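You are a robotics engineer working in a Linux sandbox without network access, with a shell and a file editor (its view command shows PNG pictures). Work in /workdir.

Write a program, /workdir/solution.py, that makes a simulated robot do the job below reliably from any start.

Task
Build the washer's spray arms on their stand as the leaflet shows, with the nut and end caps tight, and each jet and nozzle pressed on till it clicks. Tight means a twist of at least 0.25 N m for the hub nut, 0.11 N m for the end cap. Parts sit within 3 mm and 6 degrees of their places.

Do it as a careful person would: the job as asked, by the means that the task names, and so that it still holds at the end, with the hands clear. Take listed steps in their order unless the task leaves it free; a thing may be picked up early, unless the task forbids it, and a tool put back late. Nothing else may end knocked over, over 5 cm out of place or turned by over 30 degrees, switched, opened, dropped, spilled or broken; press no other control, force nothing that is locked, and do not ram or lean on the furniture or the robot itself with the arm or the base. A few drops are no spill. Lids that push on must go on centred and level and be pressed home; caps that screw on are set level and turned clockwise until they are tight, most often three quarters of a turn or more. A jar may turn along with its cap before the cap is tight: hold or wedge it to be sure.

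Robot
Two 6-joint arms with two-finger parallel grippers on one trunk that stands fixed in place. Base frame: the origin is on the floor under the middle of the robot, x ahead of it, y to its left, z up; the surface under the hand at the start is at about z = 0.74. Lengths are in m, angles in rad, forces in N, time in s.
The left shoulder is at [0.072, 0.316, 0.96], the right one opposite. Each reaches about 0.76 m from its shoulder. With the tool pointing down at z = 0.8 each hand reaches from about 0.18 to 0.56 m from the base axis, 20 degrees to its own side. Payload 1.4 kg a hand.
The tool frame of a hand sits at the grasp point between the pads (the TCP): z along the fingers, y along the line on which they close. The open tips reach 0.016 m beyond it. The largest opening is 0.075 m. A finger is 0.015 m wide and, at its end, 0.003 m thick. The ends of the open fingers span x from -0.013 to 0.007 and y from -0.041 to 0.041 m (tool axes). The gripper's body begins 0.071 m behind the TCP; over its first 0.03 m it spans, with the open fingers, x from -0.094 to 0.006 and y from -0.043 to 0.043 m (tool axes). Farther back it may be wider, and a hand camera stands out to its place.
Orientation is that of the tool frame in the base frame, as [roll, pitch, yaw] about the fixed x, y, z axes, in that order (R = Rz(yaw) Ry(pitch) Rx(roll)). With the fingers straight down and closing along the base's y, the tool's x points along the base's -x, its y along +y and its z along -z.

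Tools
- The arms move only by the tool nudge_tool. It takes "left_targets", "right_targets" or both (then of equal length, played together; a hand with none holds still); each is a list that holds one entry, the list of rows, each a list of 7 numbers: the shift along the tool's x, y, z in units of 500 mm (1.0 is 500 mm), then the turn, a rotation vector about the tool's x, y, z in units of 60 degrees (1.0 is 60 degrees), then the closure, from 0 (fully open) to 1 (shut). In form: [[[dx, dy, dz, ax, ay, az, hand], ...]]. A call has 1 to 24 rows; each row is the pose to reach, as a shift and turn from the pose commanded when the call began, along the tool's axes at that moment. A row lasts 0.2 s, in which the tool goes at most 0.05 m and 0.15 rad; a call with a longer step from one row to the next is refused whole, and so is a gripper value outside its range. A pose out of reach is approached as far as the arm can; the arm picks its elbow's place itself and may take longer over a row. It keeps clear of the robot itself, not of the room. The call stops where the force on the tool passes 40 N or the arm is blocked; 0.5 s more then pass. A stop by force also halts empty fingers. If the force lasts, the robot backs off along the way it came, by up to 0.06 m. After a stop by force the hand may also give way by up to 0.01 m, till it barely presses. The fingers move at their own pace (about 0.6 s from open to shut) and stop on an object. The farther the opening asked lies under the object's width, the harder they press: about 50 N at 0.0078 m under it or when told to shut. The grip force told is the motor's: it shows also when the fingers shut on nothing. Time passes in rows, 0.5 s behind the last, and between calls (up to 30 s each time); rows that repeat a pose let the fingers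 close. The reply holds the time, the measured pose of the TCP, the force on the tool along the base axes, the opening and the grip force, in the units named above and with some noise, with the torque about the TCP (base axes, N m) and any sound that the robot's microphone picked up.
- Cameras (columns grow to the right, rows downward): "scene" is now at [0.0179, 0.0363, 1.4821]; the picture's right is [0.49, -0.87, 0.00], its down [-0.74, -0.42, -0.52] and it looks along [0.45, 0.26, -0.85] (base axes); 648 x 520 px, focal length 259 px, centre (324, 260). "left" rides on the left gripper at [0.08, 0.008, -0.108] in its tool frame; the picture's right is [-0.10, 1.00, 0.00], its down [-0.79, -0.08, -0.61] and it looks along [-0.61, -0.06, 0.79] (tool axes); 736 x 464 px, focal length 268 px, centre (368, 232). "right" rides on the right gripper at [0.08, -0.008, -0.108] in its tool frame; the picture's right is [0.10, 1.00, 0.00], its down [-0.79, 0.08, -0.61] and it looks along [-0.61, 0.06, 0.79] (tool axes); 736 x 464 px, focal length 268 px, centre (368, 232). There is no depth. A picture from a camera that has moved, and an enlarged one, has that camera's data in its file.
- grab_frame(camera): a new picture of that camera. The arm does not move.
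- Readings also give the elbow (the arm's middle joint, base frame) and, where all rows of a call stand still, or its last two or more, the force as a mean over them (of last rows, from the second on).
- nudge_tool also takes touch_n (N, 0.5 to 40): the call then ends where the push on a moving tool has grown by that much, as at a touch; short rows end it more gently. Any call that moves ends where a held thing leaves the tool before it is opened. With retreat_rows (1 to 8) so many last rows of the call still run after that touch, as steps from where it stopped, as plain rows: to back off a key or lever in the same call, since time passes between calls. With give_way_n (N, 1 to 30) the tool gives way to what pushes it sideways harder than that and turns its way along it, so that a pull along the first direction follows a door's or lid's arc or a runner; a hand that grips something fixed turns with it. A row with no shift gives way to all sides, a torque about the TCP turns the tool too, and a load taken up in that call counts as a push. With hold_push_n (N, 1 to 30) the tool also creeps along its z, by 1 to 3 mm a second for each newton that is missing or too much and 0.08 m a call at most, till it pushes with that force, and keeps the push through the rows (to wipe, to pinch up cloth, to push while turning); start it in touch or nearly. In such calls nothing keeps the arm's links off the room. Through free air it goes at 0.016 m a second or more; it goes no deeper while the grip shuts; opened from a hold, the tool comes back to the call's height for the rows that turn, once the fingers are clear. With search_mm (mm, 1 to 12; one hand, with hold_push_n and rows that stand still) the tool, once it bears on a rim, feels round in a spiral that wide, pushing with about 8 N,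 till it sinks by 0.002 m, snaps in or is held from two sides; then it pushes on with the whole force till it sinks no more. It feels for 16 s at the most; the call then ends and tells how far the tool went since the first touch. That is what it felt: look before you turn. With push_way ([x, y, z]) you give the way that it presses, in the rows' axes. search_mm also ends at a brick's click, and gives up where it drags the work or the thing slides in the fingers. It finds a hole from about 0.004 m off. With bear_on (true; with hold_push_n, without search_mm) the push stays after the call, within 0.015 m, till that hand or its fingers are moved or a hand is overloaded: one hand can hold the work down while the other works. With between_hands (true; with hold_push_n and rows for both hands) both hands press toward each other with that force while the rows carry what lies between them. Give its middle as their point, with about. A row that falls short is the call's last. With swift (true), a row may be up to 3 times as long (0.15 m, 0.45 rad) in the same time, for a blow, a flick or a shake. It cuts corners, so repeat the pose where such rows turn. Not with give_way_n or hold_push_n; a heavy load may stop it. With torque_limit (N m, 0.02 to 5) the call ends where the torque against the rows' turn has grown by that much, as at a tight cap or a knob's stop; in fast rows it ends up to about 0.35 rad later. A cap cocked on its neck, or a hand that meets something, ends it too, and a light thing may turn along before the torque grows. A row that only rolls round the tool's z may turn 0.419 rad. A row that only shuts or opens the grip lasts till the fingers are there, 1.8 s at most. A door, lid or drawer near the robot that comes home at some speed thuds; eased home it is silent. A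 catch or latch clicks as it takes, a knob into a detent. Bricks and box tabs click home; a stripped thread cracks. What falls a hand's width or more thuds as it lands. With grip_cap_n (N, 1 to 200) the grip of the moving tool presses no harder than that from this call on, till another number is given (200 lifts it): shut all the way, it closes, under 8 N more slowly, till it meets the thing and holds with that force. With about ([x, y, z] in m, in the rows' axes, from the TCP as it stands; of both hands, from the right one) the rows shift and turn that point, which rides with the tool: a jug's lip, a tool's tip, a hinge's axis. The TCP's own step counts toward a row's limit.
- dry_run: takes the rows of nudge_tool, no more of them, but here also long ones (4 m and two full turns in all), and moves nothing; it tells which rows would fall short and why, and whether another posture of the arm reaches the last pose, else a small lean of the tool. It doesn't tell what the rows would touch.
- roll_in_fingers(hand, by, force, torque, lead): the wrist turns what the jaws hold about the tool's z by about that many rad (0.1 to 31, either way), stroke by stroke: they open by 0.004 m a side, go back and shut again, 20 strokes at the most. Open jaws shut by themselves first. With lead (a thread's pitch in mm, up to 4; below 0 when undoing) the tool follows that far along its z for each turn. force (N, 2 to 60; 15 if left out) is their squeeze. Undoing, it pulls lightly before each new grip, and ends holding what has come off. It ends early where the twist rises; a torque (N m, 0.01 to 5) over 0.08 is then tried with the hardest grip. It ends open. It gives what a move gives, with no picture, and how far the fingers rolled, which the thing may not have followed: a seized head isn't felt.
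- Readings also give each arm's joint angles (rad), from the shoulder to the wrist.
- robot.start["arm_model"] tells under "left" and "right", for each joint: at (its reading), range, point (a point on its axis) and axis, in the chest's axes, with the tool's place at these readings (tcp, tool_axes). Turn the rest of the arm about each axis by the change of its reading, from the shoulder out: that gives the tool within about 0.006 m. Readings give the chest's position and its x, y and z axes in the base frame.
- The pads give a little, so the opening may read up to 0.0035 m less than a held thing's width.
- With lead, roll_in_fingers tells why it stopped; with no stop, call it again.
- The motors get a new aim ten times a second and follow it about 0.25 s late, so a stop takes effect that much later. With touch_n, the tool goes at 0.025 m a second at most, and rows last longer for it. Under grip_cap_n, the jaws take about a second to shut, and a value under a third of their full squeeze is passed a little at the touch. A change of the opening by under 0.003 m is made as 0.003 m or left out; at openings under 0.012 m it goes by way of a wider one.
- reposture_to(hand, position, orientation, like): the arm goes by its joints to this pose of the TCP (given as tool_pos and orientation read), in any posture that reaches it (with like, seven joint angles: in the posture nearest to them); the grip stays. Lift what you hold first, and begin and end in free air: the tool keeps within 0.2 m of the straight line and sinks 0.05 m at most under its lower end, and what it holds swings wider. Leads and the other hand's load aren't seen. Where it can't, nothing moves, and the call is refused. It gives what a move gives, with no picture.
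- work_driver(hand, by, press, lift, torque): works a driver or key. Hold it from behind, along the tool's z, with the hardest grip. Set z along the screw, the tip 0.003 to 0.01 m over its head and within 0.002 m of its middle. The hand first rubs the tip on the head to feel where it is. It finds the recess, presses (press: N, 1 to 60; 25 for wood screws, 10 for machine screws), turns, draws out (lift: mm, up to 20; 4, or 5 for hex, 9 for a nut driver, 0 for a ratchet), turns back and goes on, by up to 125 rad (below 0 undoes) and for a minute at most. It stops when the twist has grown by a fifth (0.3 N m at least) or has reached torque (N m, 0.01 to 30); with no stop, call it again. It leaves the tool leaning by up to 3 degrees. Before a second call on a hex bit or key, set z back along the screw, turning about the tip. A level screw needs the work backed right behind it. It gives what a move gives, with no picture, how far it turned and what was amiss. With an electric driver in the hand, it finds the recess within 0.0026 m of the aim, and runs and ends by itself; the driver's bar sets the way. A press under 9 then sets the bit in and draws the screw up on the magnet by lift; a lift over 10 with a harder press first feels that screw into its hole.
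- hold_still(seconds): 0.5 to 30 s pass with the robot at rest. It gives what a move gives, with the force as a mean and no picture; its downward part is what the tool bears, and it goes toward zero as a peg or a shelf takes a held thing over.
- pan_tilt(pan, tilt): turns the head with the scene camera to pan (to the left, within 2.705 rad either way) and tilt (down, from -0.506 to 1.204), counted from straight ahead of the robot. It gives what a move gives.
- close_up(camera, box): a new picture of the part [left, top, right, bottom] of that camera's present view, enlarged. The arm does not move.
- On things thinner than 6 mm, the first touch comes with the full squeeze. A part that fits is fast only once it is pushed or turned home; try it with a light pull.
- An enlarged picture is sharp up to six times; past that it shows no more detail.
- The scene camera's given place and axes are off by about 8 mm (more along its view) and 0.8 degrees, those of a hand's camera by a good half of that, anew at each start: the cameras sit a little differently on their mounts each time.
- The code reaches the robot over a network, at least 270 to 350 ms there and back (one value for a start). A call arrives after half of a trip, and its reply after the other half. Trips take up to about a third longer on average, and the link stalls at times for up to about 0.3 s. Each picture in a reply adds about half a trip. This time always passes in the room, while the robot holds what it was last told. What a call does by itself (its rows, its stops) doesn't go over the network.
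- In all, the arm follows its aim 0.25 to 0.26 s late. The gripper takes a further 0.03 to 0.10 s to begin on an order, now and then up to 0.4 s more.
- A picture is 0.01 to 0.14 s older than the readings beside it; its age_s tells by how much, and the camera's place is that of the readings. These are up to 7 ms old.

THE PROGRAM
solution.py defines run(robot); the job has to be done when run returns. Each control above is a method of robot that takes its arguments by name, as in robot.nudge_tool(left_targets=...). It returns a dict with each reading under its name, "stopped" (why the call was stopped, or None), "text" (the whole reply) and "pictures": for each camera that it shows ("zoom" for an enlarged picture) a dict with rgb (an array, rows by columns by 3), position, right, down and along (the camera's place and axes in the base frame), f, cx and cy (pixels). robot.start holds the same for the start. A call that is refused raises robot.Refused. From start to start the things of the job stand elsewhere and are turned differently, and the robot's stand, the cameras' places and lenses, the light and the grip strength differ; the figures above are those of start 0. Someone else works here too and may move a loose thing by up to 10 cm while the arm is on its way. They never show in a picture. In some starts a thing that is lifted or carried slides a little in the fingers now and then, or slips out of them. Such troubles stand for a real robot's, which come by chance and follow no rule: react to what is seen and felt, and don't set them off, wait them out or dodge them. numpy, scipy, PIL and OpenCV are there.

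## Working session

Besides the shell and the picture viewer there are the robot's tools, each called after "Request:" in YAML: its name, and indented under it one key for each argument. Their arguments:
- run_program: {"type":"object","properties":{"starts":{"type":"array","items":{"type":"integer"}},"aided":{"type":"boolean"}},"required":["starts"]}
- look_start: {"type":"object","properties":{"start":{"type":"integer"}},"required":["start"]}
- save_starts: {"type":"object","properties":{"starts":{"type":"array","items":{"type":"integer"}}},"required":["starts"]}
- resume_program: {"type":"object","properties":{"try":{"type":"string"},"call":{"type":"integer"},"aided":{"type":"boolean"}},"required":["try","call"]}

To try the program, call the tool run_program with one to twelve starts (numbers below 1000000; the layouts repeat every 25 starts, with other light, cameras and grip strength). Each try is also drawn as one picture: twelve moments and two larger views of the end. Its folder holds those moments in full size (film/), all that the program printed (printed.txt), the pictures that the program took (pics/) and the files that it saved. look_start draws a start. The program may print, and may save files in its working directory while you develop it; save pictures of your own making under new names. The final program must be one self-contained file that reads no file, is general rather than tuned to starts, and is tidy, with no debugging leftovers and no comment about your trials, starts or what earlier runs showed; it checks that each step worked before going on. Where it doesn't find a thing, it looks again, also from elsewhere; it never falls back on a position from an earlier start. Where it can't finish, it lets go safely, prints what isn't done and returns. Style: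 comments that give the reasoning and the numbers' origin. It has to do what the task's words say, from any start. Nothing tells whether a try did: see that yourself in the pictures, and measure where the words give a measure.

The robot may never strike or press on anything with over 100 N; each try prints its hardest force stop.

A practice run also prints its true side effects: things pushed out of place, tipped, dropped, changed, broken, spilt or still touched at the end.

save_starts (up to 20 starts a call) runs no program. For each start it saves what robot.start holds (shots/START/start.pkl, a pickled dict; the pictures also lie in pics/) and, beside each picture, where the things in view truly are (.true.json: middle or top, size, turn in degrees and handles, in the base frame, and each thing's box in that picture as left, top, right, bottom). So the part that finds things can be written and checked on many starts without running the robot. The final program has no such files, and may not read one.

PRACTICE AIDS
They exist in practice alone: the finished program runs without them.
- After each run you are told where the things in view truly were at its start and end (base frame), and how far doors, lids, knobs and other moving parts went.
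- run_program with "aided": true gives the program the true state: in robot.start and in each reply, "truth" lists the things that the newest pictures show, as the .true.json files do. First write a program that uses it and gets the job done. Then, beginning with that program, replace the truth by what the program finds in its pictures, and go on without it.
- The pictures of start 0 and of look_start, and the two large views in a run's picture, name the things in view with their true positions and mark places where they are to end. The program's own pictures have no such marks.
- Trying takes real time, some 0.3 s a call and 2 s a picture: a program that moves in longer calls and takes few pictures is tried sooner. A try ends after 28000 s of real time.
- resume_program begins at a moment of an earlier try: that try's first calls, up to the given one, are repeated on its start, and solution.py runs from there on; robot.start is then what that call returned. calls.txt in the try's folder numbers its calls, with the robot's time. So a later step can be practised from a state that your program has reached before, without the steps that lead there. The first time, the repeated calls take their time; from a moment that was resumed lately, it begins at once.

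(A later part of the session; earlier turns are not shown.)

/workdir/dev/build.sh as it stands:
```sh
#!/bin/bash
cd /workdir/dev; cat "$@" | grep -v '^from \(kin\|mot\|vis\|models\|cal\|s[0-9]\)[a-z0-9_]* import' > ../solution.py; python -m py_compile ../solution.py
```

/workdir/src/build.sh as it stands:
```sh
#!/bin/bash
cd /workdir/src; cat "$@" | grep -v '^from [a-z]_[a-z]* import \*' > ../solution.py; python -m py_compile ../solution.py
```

View /workdir/pics/a.png

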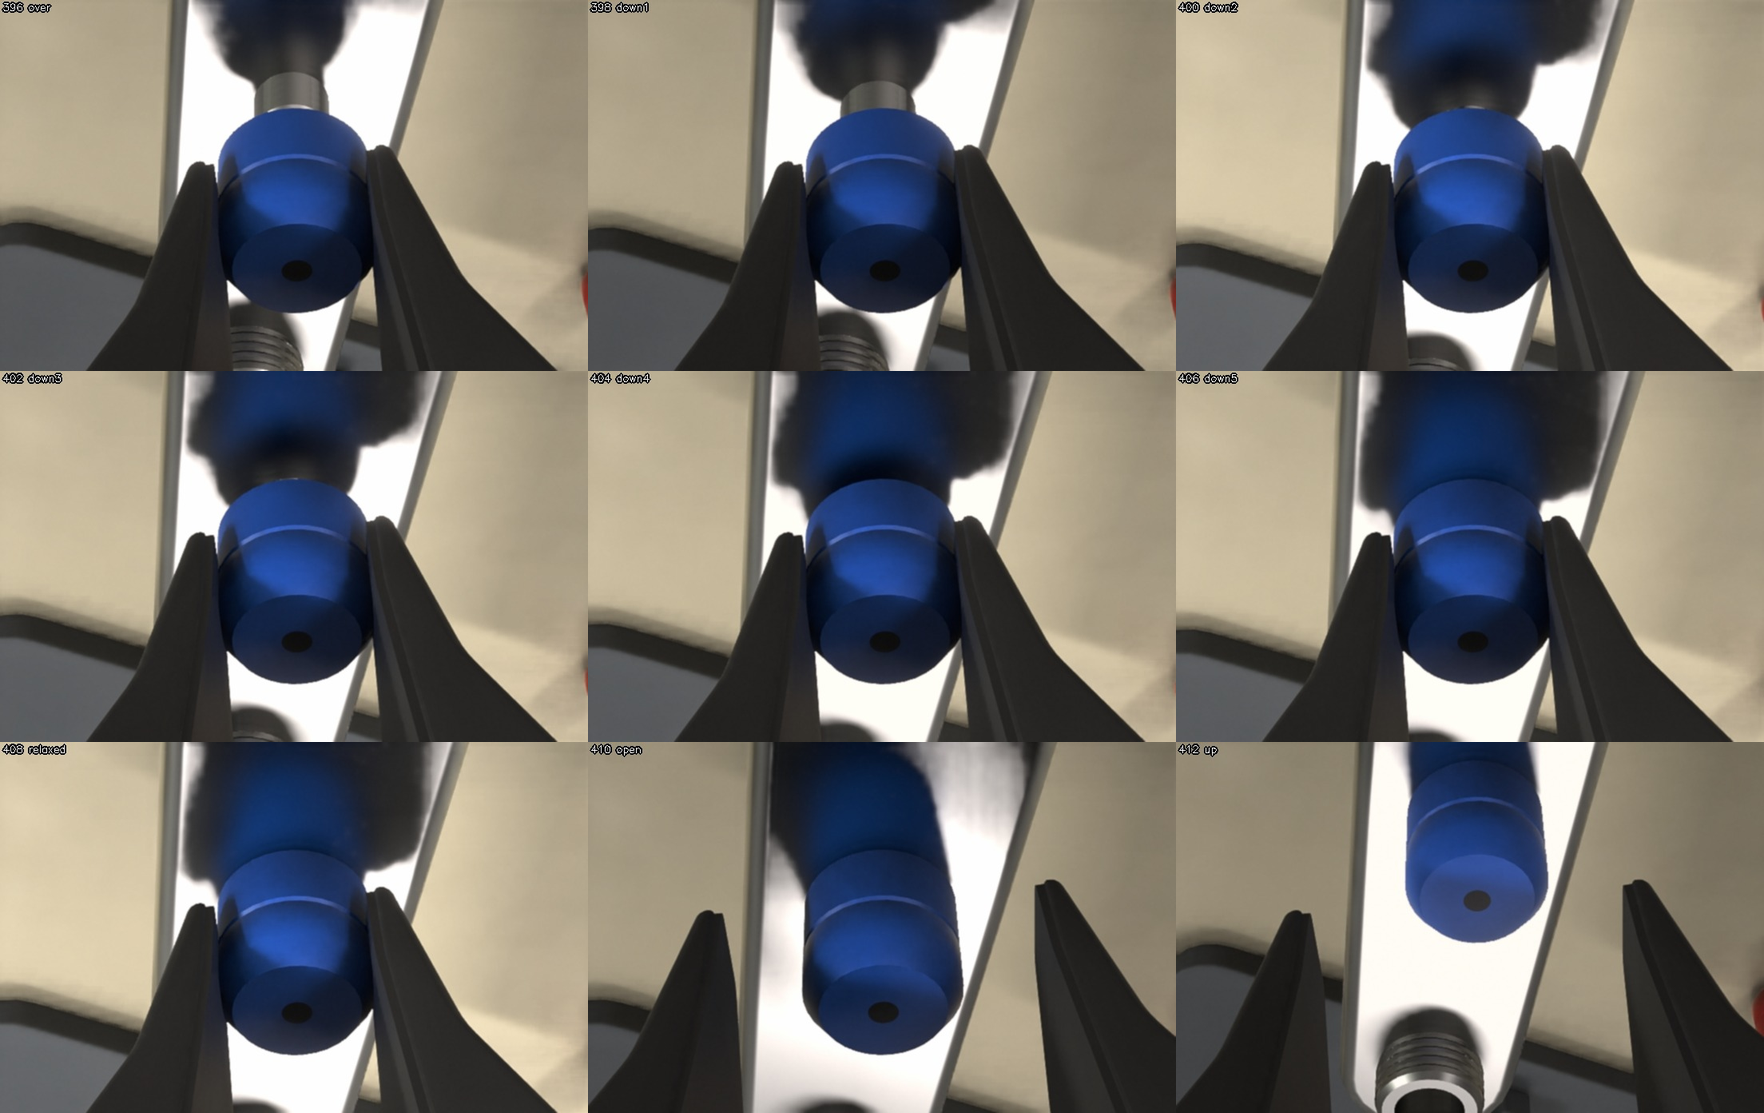

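```bash
cd /workdir/src; wc -l *.py; cat mk.sh; cat a_geo.py b_vis.py
```

```text
    80 a_geo.py
   267 b_vis.py
    74 c_parts.py
   322 d_arm.py
    24 dbg.py
   187 e_plan.py
    78 f_cal.py
    13 fake.py
    48 g_find.py
   198 h_bench.py
    60 harness.py
   151 i_hands.py
   115 j_mount.py
    15 lay.py
     7 m.py
     4 r1.py
    28 replay.py
    43 shp.py
    61 shp2.py
    14 t1.py
     6 t10.py
     5 t11.py
     9 t2.py
    14 t3.py
    11 t4.py
    17 t5.py
     5 t6.py
    17 t7.py
    19 t8.py
    10 t9.py
    21 x_truth.py
    74 y_e10.py
    67 y_e11.py
    45 y_e7.py
    31 y_e8.py
    31 y_e9.py
  2171 total
#!/bin/bash
cd /workdir/src; ./build.sh [a-p]_*.py harness.py "$@"
import itertools

import cv2
import numpy as np
from scipy.spatial import ConvexHull
from scipy.spatial.transform import Rotation

MM, DEG = 1e-3, np.pi / 180
UP = np.array([0., 0., 1.])
TABLE = 0.74


class Trouble(Exception):
    """A step did not work out; the caller looks again and retries, or gives up."""


class OutOfReach(Trouble):
    """No hand can close on a part where it lies."""


# ---------------------------------------------------------------- geometry

def turn(axis, angle):
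    """Rotation matrices about x, y or z (0, 1, 2); the angle may be an array."""
    i, j = (axis + 1) % 3, (axis + 2) % 3
    R = np.zeros(np.shape(angle) + (3, 3))
    R[..., axis, axis] = 1
    R[..., i, i] = R[..., j, j] = np.cos(angle)
    R[..., j, i] = np.sin(angle)
    R[..., i, j] = -np.sin(angle)
    return R


def rx(angle): return turn(0, angle)
def ry(angle): return turn(1, angle)
def rz(angle): return turn(2, angle)
def rotm(vector): return Rotation.from_rotvec(vector).as_matrix()
def rotvec(R): return Rotation.from_matrix(R).as_rotvec()
def norm(v): return np.linalg.norm(v, axis=-1)
def unit(v): return v / np.maximum(norm(v), 1e-12)[..., None]
def angle_between(a, b): return np.arccos(np.clip(np.sum(unit(a) * unit(b), -1), -1, 1))
def heading_of(v): return np.arctan2(v[..., 1], v[..., 0])


def pose(R=np.eye(3), p=(0, 0, 0)):
    """4 x 4 poses from rotations and positions, which may be stacks."""
    T = np.zeros(np.broadcast_shapes(np.shape(R)[:-2], np.shape(p)[:-1]) + (4, 4))
    T[..., :3, :3], T[..., :3, 3], T[..., 3, 3] = R, p, 1
    return T


def inv(T):
    R = np.swapaxes(T[..., :3, :3], -1, -2)
    return pose(R, -(R @ T[..., :3, 3:])[..., 0])


def apply(T, X):
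    """Points carried by one pose, or rows of points by a stack of poses."""
    origin = T[:3, 3] if T.ndim == 2 else T[..., None, :3, 3]
    return np.asarray(X) @ np.swapaxes(T[..., :3, :3], -1, -2) + origin


def shift(T, d): return pose(T[..., :3, :3], T[..., :3, 3] + d)
def moved(T, x): return pose(rotm(x[3:]) @ T[:3, :3], T[:3, 3] + x[:3])
def diff(T, T0): return np.r_[T[:3, 3] - T0[:3, 3], rotvec(T[:3, :3] @ T0[:3, :3].T)]
def blend(A, B, s): return moved(A, s * diff(B, A))


def steps(A, B, length, angle):
    """Poses from behind A up to B, in steps no longer than these."""
    d = diff(B, A)
    n = int(max(norm(d[:3]) / length, norm(d[3:]) / angle)) + 1
    return [moved(A, d * (i + 1) / n) for i in range(n)]


def stiffness(R, shifts, turns):
    """Weight matrix of a pose that is known to these spreads along the axes R."""
    W = np.kron(np.eye(2), R)
    return W @ np.diag(np.r_[np.ones(3) * shifts, np.ones(3) * turns] ** -2.) @ W.T

from a_geo import *
# ---------------------------------------------------------------- shapes

CREASE, OUTLINE, HOLE = range(3)


class Solid:
    """A convex piece. Its edges show as the outline, and where it folds by more than `crease`."""

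    def __init__(self, points, crease=0.5, weight=1.):
        hull = ConvexHull(points)
        self.points, self.weight = points[hull.vertices], weight
        self.planes = np.unique(hull.equations.round(6), axis=0)
        normals = hull.equations[:, :3]
        face, corner = np.divmod(np.arange(3 * len(normals)), 3)
        other = hull.neighbors.ravel()
        fold = angle_between(normals[face], normals[other])
        keep = (face < other) & (fold > 2e-3)
        face, corner = face[keep], corner[keep]
        self.a, self.b = (points[hull.simplices[face, (corner + k) % 3]] for k in (1, 2))
        self.n1, self.n2, self.sharp = normals[face], normals[other[keep]], fold[keep] > crease

    def edges(self, eye):
        """Both ends, the outward direction and the sort of each edge that faces the eye."""
        f1, f2 = (np.sum((eye - self.a) * n, 1) > 0 for n in (self.n1, self.n2))
        k = (f1 != f2) | (f1 & f2 & self.sharp)
        return self.a[k], self.b[k], (self.n1 + self.n2)[k], np.where(f1 != f2, OUTLINE, CREASE)[k]

    def hides(self, X, eye):
        """Which lines of sight pass through the piece (shrunk by 0.2 mm, to spare its own skin)."""
        near = X @ self.planes[:, :3].T + self.planes[:, 3] + 0.2 * MM
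        far = self.planes[:, :3] @ eye + self.planes[:, 3] + 0.2 * MM
        t = near / np.where(np.abs(near - far) < 1e-12, 1e-12, near - far)
        enter = np.where(near > 0, np.where(far > 0, 2, t), 0).max(1)
        leave = np.where((far > 0) & (near <= 0), t, 1).min(1)
        return enter < leave


class Hole:
    """The rim of a hole in a level face that looks up (facing 1) or down (-1).
    A blind hole is darker than the face."""

    def __init__(self, points, facing=1, weight=2., blind=True):
        self.points, self.facing, self.weight, self.sort = points, facing, weight, HOLE if blind else CREASE

    def edges(self, eye):
        a, b = self.points, np.roll(self.points, -1, 0)
        k = unit(eye - a)[:, 2] * self.facing > 0.15
        return a[k], b[k], (a.mean(0) - (a + b) / 2)[k], np.full(k.sum(), self.sort)

    def hides(self, X, eye):
        return np.zeros(len(X), bool)


# The builders take millimetres.
def circle(r, z, x=0., n=32):
    a = np.arange(n) * 2 * np.pi / n
    return np.c_[x + r * np.cos(a), r * np.sin(a), np.full(n, z)] * MM


def oblong(a, b, z, r=0.):
    """A rectangle of half sides a and b, its corners rounded by r."""
    t = np.linspace(0, np.pi / 2, 6 if r else 1)
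    return np.vstack([np.c_[sx * (a - r) + r * np.cos(t + k * np.pi / 2),
                            sy * (b - r) + r * np.sin(t + k * np.pi / 2), np.full(len(t), z)]
                      for k, (sx, sy) in enumerate(((1, 1), (-1, 1), (-1, -1), (1, -1)))]) * MM


def lathe(*profile, x=0., n=32, **looks):
    return Solid(np.vstack([circle(r, z, x, n) for r, z in profile]), **looks)


def stack(*layers, **looks):
    return Solid(np.vstack(layers), **looks)


# ---------------------------------------------------------------- pictures

def camera_pose(picture):
    axes = np.c_[picture['right'], picture['down'], picture['along']]
    return pose(rotm(rotvec(axes)), picture['position'])


class View:
    """A picture with its camera's pose, and the shapes known to stand in the way."""

    def __init__(self, image, f, centre, T, hiders=(), valid=None):
        self.image, self.f, self.centre, self.T = image, f, np.asarray(centre), T
        self.hiders, self.size = list(hiders), np.array(image.shape[1::-1])
        self.valid = np.ones(image.shape[:2], np.uint8) if valid is None else valid

    @classmethod
    def of(cls, picture, T, hiders=()):
        image = cv2.GaussianBlur(np.asarray(picture['rgb'], np.float32), (0, 0), 0.7)
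        return cls(image, picture['f'], (picture['cx'] - 0.5, picture['cy'] - 0.5), T, hiders)

    @property
    def eye(self):
        return self.T[:3, 3]

    def project(self, X):
        c = apply(inv(self.T), X)
        return c[..., :2] / np.maximum(c[..., 2:], 1e-3) * self.f + self.centre

    def ray(self, uv):
        uv = (np.asarray(uv, float) - self.centre) / self.f
        return np.concatenate([uv, np.ones_like(uv[..., :1])], -1) @ self.T[:3, :3].T

    def on_level(self, uv, z):
        d = self.ray(uv)
        return self.eye + d * (z - self.eye[2]) / d[..., 2:]

    def shows(self, uv):
        inside = np.all((uv > 2) & (uv < self.size - 3), -1)
        u, v = np.moveaxis(np.clip(uv, 0, self.size - 1).astype(int), -1, 0)
        return inside & (self.valid[v, u] > 0)

    def patch(self, X, half, grain):
        """What a camera at the same place would show if aimed at X, with `grain` metres a pixel."""
        along = unit(X - self.eye)
        down = unit(np.cross(along, self.T[:3, 0]))
        R = np.c_[np.cross(down, along), down, along]
        f, n = norm(X - self.eye) / grain, 2 * int(half / grain) + 1
        lens = lambda f, c: np.array([[f, 0, c[0]], [0, f, c[1]], [0, 0, 1]])
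        H = lens(self.f, self.centre) @ self.T[:3, :3].T @ R @ np.linalg.inv(lens(f, (n // 2, n // 2)))
        smooth = cv2.GaussianBlur(self.image, (0, 0), 0.55 * self.f / f / (along @ self.T[:3, 2]))
        flags = cv2.INTER_LINEAR | cv2.WARP_INVERSE_MAP
        image = cv2.warpPerspective(smooth, H, (n, n), flags=flags, borderMode=cv2.BORDER_REPLICATE)
        valid = cv2.erode(cv2.warpPerspective(self.valid, H, (n, n), flags=flags), np.ones((5, 5)))
        return View(image, f, (n // 2, n // 2), pose(R, self.eye), self.hiders, valid)


def sample(image, uv):
    m = uv.astype(np.float32).reshape(-1, uv.shape[-2], 2)
    out = cv2.remap(image, m[..., 0], m[..., 1], cv2.INTER_LINEAR, borderMode=cv2.BORDER_REPLICATE)
    return out.reshape(uv.shape[:-1] + image.shape[2:])


def visible_edges(shape, T, view, count):
    """Points spread over the edges that the view should show: on the shape, in the picture,
    the outward normal there, and the sort of edge."""
    eye = apply(inv(T), view.eye)
    edges = [piece.edges(eye) for piece in shape]
    owner = np.repeat(np.arange(len(shape)), [len(e[0]) for e in edges])
    a, b, out, sort = (np.concatenate(column) for column in zip(*edges))
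    if not len(a):
        return a, a[:, :2], a[:, :2], sort
    seen = norm(np.cross(b - a, unit(a - eye))) / norm(a - eye)
    length = np.r_[0, np.cumsum(seen * np.array([piece.weight for piece in shape])[owner])]
    at = (np.arange(count) + 0.5) / count * length[-1]
    k = np.searchsorted(length, at) - 1
    X = a[k] + (b - a)[k] * ((at - length[k]) / np.diff(length)[k])[:, None]
    W = apply(T, X)
    uv = view.project(W)
    along, outward = (view.project(apply(T, X + 1e-4 * unit(d[k]))) - uv for d in (b - a, out))
    normal = unit(along[:, ::-1] * [1, -1])
    normal[np.sum(normal * outward, 1) < 0] *= -1
    ok = view.shows(uv) & ((W - view.eye) @ view.T[:3, 2] > 0.02)
    for i, piece in enumerate(shape):
        test = ok & (owner[k] != i)
        ok[test] = ~piece.hides(X[test], eye)
    for other, place in view.hiders:
        there, from_there = apply(inv(place), W), apply(inv(place), view.eye)
        for piece in other:
            ok[ok] = ~piece.hides(there[ok], from_there)
    return X[ok], uv[ok], normal[ok], sort[k][ok]


def gradient(image):
    return [cv2.Sobel(image, cv2.CV_32F, *d, scale=1 / 8) for d in ((1, 0), (0, 1))]


class Search:
    """Slides a shape's edges over a patch and rates how well their directions agree with the
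    picture's, from 0 for chance to 1. Contrast counts only up to a few grey levels a pixel,
    so dim edges weigh as much as highlights. `tint` mixes the colours so that the part is
    brighter than its ground; then its outline has a known sign, as the rim of a hole has."""

    def __init__(self, patch, tint=None, floor=1.5):
        self.patch, self.tinted = patch, tint is not None
        gx, gy = gradient(patch.image)
        power = (gx * gx + gy * gy).mean(2) + floor ** 2
        fields = [((gx * gx - gy * gy).mean(2) / power, 2 * (gx * gy).mean(2) / power)]
        for mix in (tint if self.tinted else (0, 0, 0), (1 / 3,) * 3):
            x, y = gx @ np.float32(mix), gy @ np.float32(mix)
            size = -np.sqrt(x * x + y * y + floor ** 2)
            fields.append((x / size, y / size))
        self.fields = [np.dstack(f) * patch.valid[..., None] for f in fields]

    def map(self, shape, T, reach, count=160):
        """The rating for each shift by up to `reach` pixels."""
        _, uv, normal, sort = visible_edges(shape, T, self.patch, count)
        if not self.tinted:
            sort = np.where(sort == OUTLINE, CREASE, sort)
        doubled = np.c_[normal[:, 0] ** 2 - normal[:, 1] ** 2, 2 * normal.prod(1)]
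        weights = np.where(sort[:, None] == CREASE, doubled, normal).astype(np.float32)
        fields = [np.pad(f, ((reach,) * 2, (reach,) * 2, (0, 0))) for f in self.fields]
        n = 2 * reach + 1
        total = np.zeros((n, n), np.float32)
        for (u, v), w, s in zip(np.rint(uv).astype(int), weights, sort):
            total += fields[s][v:v + n, u:u + n] @ w
        return total / max(len(uv), count / 8)

    def best(self, shape, T, reach):
        """The best rating within `reach` metres across the line of sight, and its pose."""
        view, middle = self.patch, T[:3, 3]
        distance = norm(middle - view.eye)
        pixels = int(reach * view.f / distance)
        rating = self.map(shape, T, pixels)
        v, u = np.unravel_index(rating.argmax(), rating.shape)
        ray = unit(view.ray(view.project(middle) + [u - pixels, v - pixels]))
        return rating.max(), pose(T[:3, :3], view.eye + distance * ray)


def nearest_edges(view, uv, normal, sort, reach, tint):
    """The sharpest edge within `reach` pixels across each point, nearer ones preferred;
    and its strength in grey levels a pixel."""
    step = max(0.5, reach / 16)
    d = np.arange(-reach - 2 * step, reach + 2.01 * step, step)
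    line = uv[:, None] + d[:, None] * normal[:, None]
    aside = max(1, step) * normal[:, None, ::-1] * [-1, 1]
    profile = sum(sample(view.image, line + k * aside) for k in (-1, 0, 1)) / 3
    drop = (profile[:, :-2] - profile[:, 2:]) / 2 / min(step, 1.5)
    slope = norm(drop) / np.sqrt(3)
    slope[sort == HOLE] = np.maximum(drop[sort == HOLE].mean(2), 0)
    if tint is not None:
        slope[sort == OUTLINE] = np.maximum(drop[sort == OUTLINE] @ tint, 0)
    d, mid = d[2:-2], slope[:, 1:-1]
    peak = (mid >= slope[:, :-2]) & (mid > slope[:, 2:])
    k = np.where(peak, np.sqrt(mid) * np.exp(-0.7 * (d / reach) ** 2), 0).argmax(1)
    rows = np.arange(len(k))
    left, top, right = (slope[rows, k + i] for i in range(3))
    fine = np.clip(0.5 * (left - right) / np.minimum(left - 2 * top + right, -1e-6), -0.5, 0.5)
    return uv + (d[k] + step * fine)[:, None] * normal, np.where(peak[rows, k], top, 0)


def refine(views, shape, T, expected, prior, reaches, tint=None, count=300):
    """Pulls the pose on to the pictures' edges, with an ever shorter reach (Gauss-Newton,
    with outliers weighed down). Gives the pose, the share of edge points met, and the
    pose's weight matrix."""
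    H, share = prior, 0.
    for reach in reaches:
        found = []
        for view in views:
            X, uv, normal, sort = visible_edges(shape, T, view, count)
            if len(X) >= 8:
                pixels = max(2., reach * view.f / norm(apply(T, X.mean(0)) - view.eye))
                at, slope = nearest_edges(view, uv, normal, sort, pixels, tint)
                found.append((view, X, at, normal, np.clip(slope - 0.5, 0, 1), pixels))
        for tolerance in (0.6, 0.4, 0.25, 0.18) if found else ():
            H, pull, met = prior.copy(), -prior @ diff(T, expected), []
            for view, X, at, normal, trust, pixels in found:
                W = apply(T, X)
                miss = np.sum((at - view.project(W)) * normal, 1)
                c = apply(inv(view.T), W)
                g = np.c_[normal, -np.sum(normal * c[:, :2], 1) / c[:, 2]] * view.f / c[:, 2:]
                g = g @ view.T[:3, :3].T
                J = np.c_[g, np.cross(W - T[:3, 3], g)]
                scale = max(0.5, pixels * tolerance)
                # Neighbouring points err alike, so a picture counts as 40 points at most.
                w = trust / (1 + (miss / scale) ** 2) ** 2 / scale ** 2 * min(1, 40 / len(miss))
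                H += J.T @ (J * w[:, None])
                pull += J.T @ (miss * w)
                met.append((np.abs(miss) < max(1., 0.3 * pixels)) & (trust > 0.3))
            T, share = moved(T, np.linalg.solve(H, pull)), np.concatenate(met).mean()
    return T, share, H
```

```bash
cd /workdir/src; cat c_parts.py d_arm.py
```

```text
from b_vis import *
# ---------------------------------------------------------------- the kit
# Sizes are in mm, as measured in close-ups. A part's origin is the middle of its underside,
# z is its axis, and x runs along an arm or along the stand's plate.

class Kind:
    def __init__(self, name, shape, width, height, bite, tint=None, length=None, kg=0.):
        self.name, self.shape, self.tint, self.kg = name, shape, tint, kg
        self.width, self.height = width * MM, height * MM     # where the fingers take it
        self.bite = bite * MM                                 # fingertips above its underside
        self.round = length is None
        self.radius = (width if self.round else length) / 2 * MM
        self.most_tilt = np.pi if self.round else 35 * DEG     # past that the camera meets an arm's end
        self.reversible = name in ('bearing ring', 'spacer', 'thrust washer')
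        self.convincing = 0.62 if self.round else 0.4
        self.edge_count = 240 if self.round else 800
        self.points = np.vstack([piece.points for piece in shape])
        along = np.linspace(-1, 1, 15) * self.radius
        self.skin = self.points[::3] if self.round else np.array(
            [(x, y * self.width / 2, z * self.height) for x in along for y in (-1, 1) for z in (0, 1)])


def blade(root, root_width, tip, tip_width, corner, height, side):
    """One wing of a spray arm: tapered, with round corners, its edges filleted by 3 mm."""
    a, layers = np.linspace(0, np.pi / 2, 5), []
    for z, inset in ((0, 3), (0.9, 0.9), (3, 0), (height - 3, 0), (height - 0.9, 0.9), (height, 3)):
        r, w = corner - inset, root_width / 2 - inset
        half = np.vstack([np.c_[tip - corner + r * np.cos(a), tip_width / 2 - corner + r * np.sin(a), np.full(len(a), z)],
                          [root, w, z]])
        layers += [half, half * [1, -1, 1]]
    return Solid(np.vstack(layers) * [side, 1, 1] * MM, crease=2, weight=0.4)


def spout(x, r, bore, foot, top):
    """A nipple or a threaded neck on an arm, chamfered by 1 mm."""
    return [lathe((r, foot), (r, top - 1.05), (r - 1.05, top), x=x, n=20), Hole(circle(bore, top, x, 20), weight=3)]


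def plug(r):
    """A jet or a nozzle: a chamfered top with a small bore, and the socket underneath."""
    return [lathe((r, 0), (r, 14.6), (r - 2, 18)), Hole(circle(1.75, 18, n=16)),
            Hole(circle(r - 2.9 if r > 9 else r - 2.3, 0), -1, weight=1)]


def hoop(r, bore, height):
    return [lathe((r, 0), (r, height)), Hole(circle(bore, height), 1, 1, False), Hole(circle(bore, 0), -1, 1, False)]


JET_X, NECK_X, NOZZLE_X = (-97.9, -51.8, 51.8, 97.9), (-152, 152), (-119.1, -62.6, 62.6, 119.1)
BLUE, RED, GREEN, GOLD, DARK = (-.6, 0, .6), (.6, -.3, -.3), (-.6, .9, -.3), (.4, .2, -.6), (-1 / 3,) * 3

STAND = Kind('stand', [
    stack(oblong(100, 70, 3.5, 15), oblong(100, 70, 13.2, 15), oblong(99, 69, 14.2, 14), crease=2),
    lathe((25.2, 14.2), (25.2, 39.4)),
    stack(oblong(14, 9, 40), oblong(14, 9, 97.3), oblong(11.6, 6.6, 101.4), crease=1.2),
    lathe((4.9, 101.4), (4.9, 121), (3.6, 123), n=20, crease=2)], 18, 101, 44, length=245)
RING = Kind('bearing ring', hoop(26, 18, 8.6), 52, 8.6, 1.)
SPACER = Kind('spacer', hoop(23, 18, 19), 46, 19, 4., GREEN)
WASHER = Kind('thrust washer', hoop(18, 5.7, 4), 36, 4, -1.5, GOLD)
NUT = Kind('hub nut', [lathe((19, 6), (19, 18.7), (17.8, 20)), lathe((10, 0), (10, 6)),
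                       Hole(circle(5.3, 20), 1, 3, False), Hole(circle(5.3, 0), -1, 3, False)], 38, 20, 5.)
CAP = Kind('end cap', [lathe((14.1, 0), (14.1, 15.7), (12.8, 18.6), crease=0.8),
                       Hole(circle(10.5, 0), -1, weight=1)], 28, 18.6, 4.)
JET = Kind('jet', plug(9.5), 19, 18, 3.5, BLUE)
NOZZLE = Kind('nozzle', plug(7.6), 15.2, 18, 3.5, RED)
WASH_ARM = Kind('wash arm', sum(
    [spout(x, 5.05, 2.4, 20, 27.8) for x in JET_X] + [spout(x, 9.1, 6, 20, 29.9) for x in NECK_X],
    [stack(oblong(24, 24, 0), oblong(24, 24, 20)), Hole(oblong(14.5, 9.6, 20), blind=False),
     blade(24, 38, 170, 31, 13, 20, 1), blade(24, 38, 170, 31, 13, 20, -1)]), 48, 20, 4., length=340, kg=0.3)
RINSE_ARM = Kind('rinse arm', sum(
    [spout(x, 4.1, 1.9, 14, 21.9) for x in NOZZLE_X],
    [stack(oblong(22, 22, 0), oblong(22, 22, 14)), Hole(oblong(9.6, 14.6, 14), blind=False),
     blade(22, 24.2, 135, 19.7, 7, 14, 1), blade(22, 24.2, 135, 19.7, 7, 14, -1)]), 44, 14, 2.5, length=270, kg=0.15)

from c_parts import *
# ---------------------------------------------------------------- the arms
# Link lengths and ranges are those of robot.start["arm_model"]. Angles are kept in one
# convention for both arms: yaw, shoulder, elbow, wrist pitch, wrist yaw, roll.

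SIDES = {'left': 1, 'right': -1}
UPPER_ARM, FOREARM, KINK = 0.264, np.hypot(0.245, 0.06), np.arctan2(0.06, 0.245)
LOWEST = np.array([-2.583, -1.536, 0.035, -1.536, -1.536, -2.059])
HIGHEST = np.array([3.019, 2.059, 3.054, 1.536, 1.536, 2.059])


def shoulder(side):
    return np.array([0.06, 0.3 * side, 0.96])


def forward(side, q):
    """The tool's pose by the drawing, with a point on each joint's axis and these axes."""
    R, p, points, axes = np.eye(3), shoulder(side), [], []
    for link, axis, angle in (((0, 0, 0), 2, q[0]), ((0.02, 0, 0), 1, q[1]),
                              ((0, 0, UPPER_ARM), 1, q[2] - np.pi / 2), ((0.245, 0, 0.06), 1, q[3]),
                              ((0.074, 0, 0), 2, -q[4]), ((0, 0, 0), 0, q[5])):
        p = p + R @ link
        points.append(p)
        axes.append(R[:, axis])
        R = R @ turn(axis, angle)
    axes[4] = -axes[4]
    return pose(R @ ry(np.pi / 2), p + R @ [0.1663, 0, -0.044]), np.array(points), np.array(axes)


def inverse(side, T):
    """Joint angles for a pose or a stack of poses; NaN where the arm is too short."""
    R = T[..., :3, :3]
    wrist = T[..., :3, 3] - 0.1663 * R[..., 2] - 0.044 * R[..., 0] - shoulder(side)
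    yaw = heading_of(wrist)
    M = rz(-yaw) @ R @ ry(-np.pi / 2)
    swing, pitch = -np.arcsin(np.clip(M[..., 1, 0], -1, 1)), np.arctan2(-M[..., 2, 0], M[..., 0, 0])
    N = rz(swing) @ ry(-pitch) @ M
    r, z = norm(wrist[..., :2]) - 0.02 - 0.074 * np.cos(pitch), wrist[..., 2] + 0.074 * np.sin(pitch)
    cos = (r * r + z * z - UPPER_ARM ** 2 - FOREARM ** 2) / (2 * UPPER_ARM * FOREARM)
    bend = np.where(np.abs(cos) <= 1, np.arccos(np.clip(cos, -1, 1)), np.nan)
    lean = np.arctan2(r, z) - np.arctan2(FOREARM * np.sin(bend), UPPER_ARM + FOREARM * np.cos(bend))
    return np.stack([yaw, lean, bend + KINK, pitch - lean - bend - KINK + np.pi / 2, swing,
                     np.arctan2(N[..., 2, 1], N[..., 1, 1])], -1)


def leeway(side, q):
    """The angle left to the nearest stop, or to a straight elbow."""
    u = q * [-side, 1, 1, 1, 1, 1]
    left = np.minimum(np.minimum(u - LOWEST, HIGHEST - u).min(-1), q[..., 2] - KINK)
    return np.nan_to_num(left, nan=-1.)


def jacobian(side, q, point):
    _, points, axes = forward(side, q)
    return np.vstack([np.cross(axes, point - points).T, axes.T])


def weight_torques(side, q):
    """Rough torques of the links' own weight; the joints sag and rub in proportion."""
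    T, P, axes = forward(side, q)
    torque = np.zeros(6)
    for middle, kg, n in (((P[1] + P[2]) / 2, 1.5, 2), ((P[2] + P[3]) / 2, 1., 3), (P[4], 0.6, 4),
                          (apply(T, [-0.04, 0, -0.1]), 0.8, 6)):
        torque[:n] += np.sum(axes[:n] * np.cross(middle - P[:n], -9.81 * kg * UP), 1)
    return torque


def pointing(heading, tilt=0.):
    """The tool's axes with the fingers `tilt` out from straight down toward `heading`.
    They close across the heading, and the camera is on the side they come from."""
    return rz(heading) @ ry(-np.asarray(tilt)) @ np.diag([-1., 1, -1])


# A finger from its tip to its root: z, its span in x, its thickness (mm, tool axes).
FINGER = ((16, -7, 7, 3), (-20, -40, 7.5, 9), (-62, -100, 8, 22))
TIP = np.array([0, 0, 0.016])
OPEN = 0.075


def finger_shapes(width, margin=1.5):
    return [Solid(np.array([[x, side * (width / MM / 2 + y), z + margin] for z, back, front, thick in FINGER
                            for x in (back - margin, front + margin) for y in (-margin / 3, thick + margin)]) * MM)
            for side in (1, -1)]


class Arm:
    """One arm. `q` holds the motors' readings, `T` the tool's true pose as calibrated."""

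    # What parts the readings from the truth, and the spread expected of each: joint offsets,
    # the camera's mount, the arm's mount, sag per N m, and backlash.
    OFFSET, MOUNT, BASE, SAG, BACKLASH = (slice(6 * i, 6 * i + 6) for i in range(5))
    SPREAD = np.r_[[.035] * 6, .005, .004, .006, [.006] * 3, [.01] * 3, .012, .012, 1e-4,
                   1e-5, .001, .001, [.005] * 3, [.001] * 6]
    USUAL = np.r_[np.zeros(24), np.array([.14, 0, 0, .08, .15, .1]) * DEG]
    # A moving joint trails its command by about this much, because of its friction, and
    # comes to rest at random within about SCATTER of that.
    TRAIL = np.array([.45, .7, 1.05, 1.35, .95, .7]) * DEG
    TRAIL_PER_NM = np.array([0, .09, 0, 0, 0, 0]) * DEG
    STIFFNESS = np.array([80, 80, 80, 20, 10, 10])      # N m a rad, from force and lag under load
    SCATTER = np.array([.12, .35, .3, .4, .2, .2]) * DEG

    def __init__(self, robot, hand):
        self.robot, self.hand, self.side = robot, hand, SIDES[hand]
        self.errors, self.sightings, self.friction = self.USUAL.copy(), [], np.ones(6)
        self.q, self.play = inverse(self.side, self.reading(robot.start)), np.zeros(6)
        self.mount = inv(self.reading(robot.start)) @ camera_pose(robot.start['pictures'][hand])
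        self.whole = robot.start['pictures'][hand]
        self.closure, self.held, self.parked = 0., None, False
        self.take(robot.start)
        self.restate()

    def reading(self, reply):
        R = Rotation.from_euler('xyz', reply[self.hand + '_orientation']).as_matrix()
        return pose(R, reply[self.hand + '_tool_pos'])

    def note_pose(self, T):
        q = inverse(self.side, T)
        if not np.isnan(q).any():
            # Each gear lies on the side of its backlash that it was last driven to.
            self.q, self.play = q, np.clip(self.play + (q - self.q) / (0.15 * DEG), -1, 1)

    def take(self, reply):
        self.reply, self.width = reply, reply[self.hand + '_grip_width']
        self.note_pose(self.reading(reply))
        return reply

    def call(self, name, **arguments):
        return self.take(getattr(self.robot, name)(**arguments))

    # -- readings and truth

    def twist(self, q, play):
        e = self.errors
        return e[self.OFFSET] + e[self.SAG] * weight_torques(self.side, q) - e[self.BACKLASH] * play

    @property
    def base(self):
        centre = pose(p=shoulder(self.side))
        return moved(centre, self.errors[self.BASE]) @ inv(centre)

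    @property
    def lens(self):
        return moved(self.mount, self.errors[self.MOUNT])

    def true_pose(self, q, play):
        return self.base @ forward(self.side, q + self.twist(q, play))[0]

    @property
    def T(self):
        return self.true_pose(self.q, self.play)

    def levers(self, point):
        """The Jacobian at a point that is given in the tool's axes."""
        q = self.q + self.twist(self.q, self.play)
        return jacobian(self.side, q, apply(forward(self.side, q)[0], point))

    def roughly(self, T):
        """Motor angles for a stack of true poses, leaving out sag and backlash."""
        return inverse(self.side, inv(self.base) @ T) - self.errors[self.OFFSET]

    def angles(self, T):
        q = self.roughly(T)
        if leeway(self.side, q) < 0.02:
            raise Trouble('out of reach')
        play = np.clip(self.play + (q - self.q) / (0.3 * DEG), -1, 1)
        return q + self.errors[self.OFFSET] - self.twist(q, play)

    # -- moving

    def restate(self, q=None):
        """Rows count from the last command, which no reply tells; this sets it anew."""
        self.aim = self.q if q is None else q
        self.command = forward(self.side, self.aim)[0]
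        self.call('reposture_to', hand=self.hand, position=self.command[:3, 3].tolist(),
                  orientation=Rotation.from_matrix(self.command[:3, :3]).as_euler('xyz').tolist(),
                  like=list(self.reply[self.hand + '_joint angles']))

    def relax(self):
        """Takes back a command that lies beyond what the hand touches."""
        here = forward(self.side, self.q)[0]
        self.rows(steps(self.command, here, 0.015, 0.1) + [here])

    def rows(self, poses, **options):
        """Plays commanded poses. Gives whether they all ran."""
        for i in range(0, len(poses), 24):
            offsets = [diff(inv(self.command) @ P, np.eye(4)) for P in poses[i:i + 24]]
            table = [[*(d[:3] / 0.5).tolist(), *(d[3:] / (60 * DEG)).tolist(), self.closure] for d in offsets]
            reply = self.call('nudge_tool', **{self.hand + '_targets': [table]}, **options)
            self.command = poses[i:i + 24][-1]
            self.aim = inverse(self.side, self.command)
            if reply['stopped'] or 'out of reach' in reply['text']:
                self.restate()
                return False
        return True

    def trail(self, q):
        return self.friction * (self.TRAIL + self.TRAIL_PER_NM * np.abs(weight_torques(self.side, q)))

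    def droop(self, q):
        """How much the joints give under the held part's weight."""
        if self.held is None or not self.held.kind.kg:
            return 0
        return jacobian(self.side, q, forward(self.side, q)[0][:3, 3])[2] * 9.81 * self.held.kind.kg / self.STIFFNESS

    def follow(self, path, rest=2, **stop):
        """Leads the motors through these angles. Each command runs ahead of a moving joint by
        as much as friction holds it back; on a short way, by as much as it does already."""
        start, lag = self.q, self.aim - self.q - self.droop(self.q)
        at, lead, poses = start, lag, [self.command]
        for q in path:
            moves, way, trail = np.abs(q - at) > 0.12 * DEG, np.sign(q - at), self.trail(q)
            taut = (np.abs(q - start) < 2 * DEG) & (way * lag > 0.7 * trail)
            lead, at = np.where(moves, np.where(taut, lag, way * trail), lead), np.where(moves, q, at)
            aim = at + lead + self.droop(q)
            aim[2] = max(aim[2], KINK + 2 * DEG)
            poses += steps(poses[-1], forward(self.side, aim)[0], 0.049, 0.147)
        if not self.rows(poses[1:] + poses[-1:] * rest, **stop):
            if stop:
                return False
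            raise Trouble('the %s arm was stopped on its way' % self.hand)
        TRAILS.append((self.side, start, at, lead, self.q, len(poses), path[-3:], self.held and self.held.kind.name))  #DBG
        # Friction differs from arm to arm; each long move tells a little more of it.
        felt = np.clip(np.sign(lead) * (at + lead - self.q) / self.trail(at), 0.5, 1.5)
        self.friction *= np.where(np.abs(at - start) > 3 * DEG, felt, 1) ** 0.08
        return True

    def strain(self, goal):
        """A short move under load: the command stays as far ahead as the load has made it."""
        command = forward(self.side, self.angles(goal) + self.aim - self.q)[0]
        if not self.rows(steps(self.command, command, 0.012, 0.06) + [command]):
            raise Trouble('the %s arm was stopped under its load' % self.hand)

    def sweep(self, start, end):
        """Angles evenly from start to end, as far apart as one row can go."""
        for n in itertools.count(1):
            path = np.linspace(start, end, n + 1)
            P = np.array([forward(self.side, q)[0] for q in path])
            E = inv(P[:-1]) @ P[1:]
            if norm(E[:, :3, 3]).max() < 0.046 and norm(rotvec(E[:, :3, :3])).max() < 0.138:
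                return list(path[1:])

    def line(self, *goals, step=0.015, rest=2):
        """Straight from pose to pose."""
        poses = [self.T]
        for goal in goals:
            poses += steps(poses[-1], goal, step, 5 * step)
        self.follow([self.angles(P) for P in poses[1:]], rest)

    def settle(self, goal, point, within, free_spin=False, tries=4):
        """Brings a point of the tool over its place in `goal`. A joint that starts to move jumps
        and stops a little at random, so only the fewest and finest that will do are used.
        A lean of 1 degree counts like 0.35 mm; a round part may spin almost freely."""
        weight = np.r_[1, 1, 0.2, np.array([0.35, 0.35, 0.15 if free_spin else 0.6]) * MM / DEG]
        for _ in range(tries):
            T = self.T
            miss = weight * np.r_[apply(goal, point) - apply(T, point), diff(goal, T)[3:] * (1, 1, not free_spin)]
            if norm(miss) < within:
                break
            J = weight[:, None] * self.levers(point)
            best, change = 0.8 * norm(miss) ** 2, None
            for used in map(np.array, itertools.product((False, True), repeat=6)):
                d = np.zeros(6)
                if used.any():
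                    d[used] = np.linalg.lstsq(J[:, used], miss, rcond=0.01)[0]
                    d = np.sign(d) * np.maximum(np.abs(d), 1.1 * self.SCATTER)
                    cost = norm(J @ d - miss) ** 2 + np.sum((J * (self.SCATTER + 0.05 * np.abs(d)))[:, used] ** 2)
                    if cost < best:
                        best, change = cost, d
            if change is None:
                break
            slack = self.errors[self.BACKLASH] * (np.sign(change) - self.play) * (change != 0)
            self.follow([self.q + change + slack])
            say('      settle', mmdeg(miss / weight), (change / DEG).round(2), '->', mmdeg(apply(goal, point) - apply(self.T, point)))  #DBG

    def push(self, newtons, rows=2, **options):
        """Presses straight down with this force, then lets the force go."""
        way = (self.command[:3, :3].T @ self.base[:3, :3].T @ -UP).tolist()
        reply = self.call('nudge_tool', **{self.hand + '_targets': [[[0.] * 6 + [self.closure]] * rows]},
                          hold_push_n=newtons, push_way=way, **options)
        pressed = self.T
        self.restate()
        return reply, pressed

    def bear(self, newtons, point):
        """Presses straight down at this point. The joints are springs, so each is commanded ahead
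        by its share of the force's torque, and by its friction."""
        torque = -newtons * self.levers(point)[2]
        ahead = torque / self.STIFFNESS
        command = forward(self.side, self.q + ahead + np.clip(2 * ahead, -self.trail(self.q), self.trail(self.q)))[0]
        return self.rows(steps(self.command, command, 0.008, 0.05) + [command] * 2)

    def jaws(self, width, **options):
        self.closure = float(np.clip(1 - width / OPEN, 0, 1))
        self.rows([self.command], **options)

    # -- seeing

    def look(self, X=None, span=None, hiders=()):
        """A picture, enlarged so that it is `span` high at the point X."""
        box = None
        if X is not None:
            c = apply(inv(self.T @ self.lens), X)
            f, centre = self.whole['f'], (self.whole['cx'], self.whole['cy'])
            box = zoom_box(self.whole, c[:2] / c[2] * f + centre, span / c[2] * f)
        picture = snapshot(self.robot, self.hand, box)
        self.note_pose(camera_pose(picture) @ inv(self.mount))
        return View.of(picture, self.T @ self.lens, [(finger_shapes(self.width), self.T), *hiders])


def zoom_box(whole, middle, height):
    """A box of the whole picture's proportions; enlarging past six times brings nothing."""
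    size = np.array(np.shape(whole['rgb'])[1::-1])
    half = size / 2 * np.clip(height / size[1], 1 / 5.8, 1)
    middle = np.clip(middle, half, size - half)
    return [int(round(b)) for b in (*(middle - half), *(middle + half))]


def snapshot(robot, camera, box=None):
    if box is None:
        return robot.grab_frame(camera=camera)['pictures'][camera]
    return robot.close_up(camera=camera, box=box)['pictures']['zoom']
```

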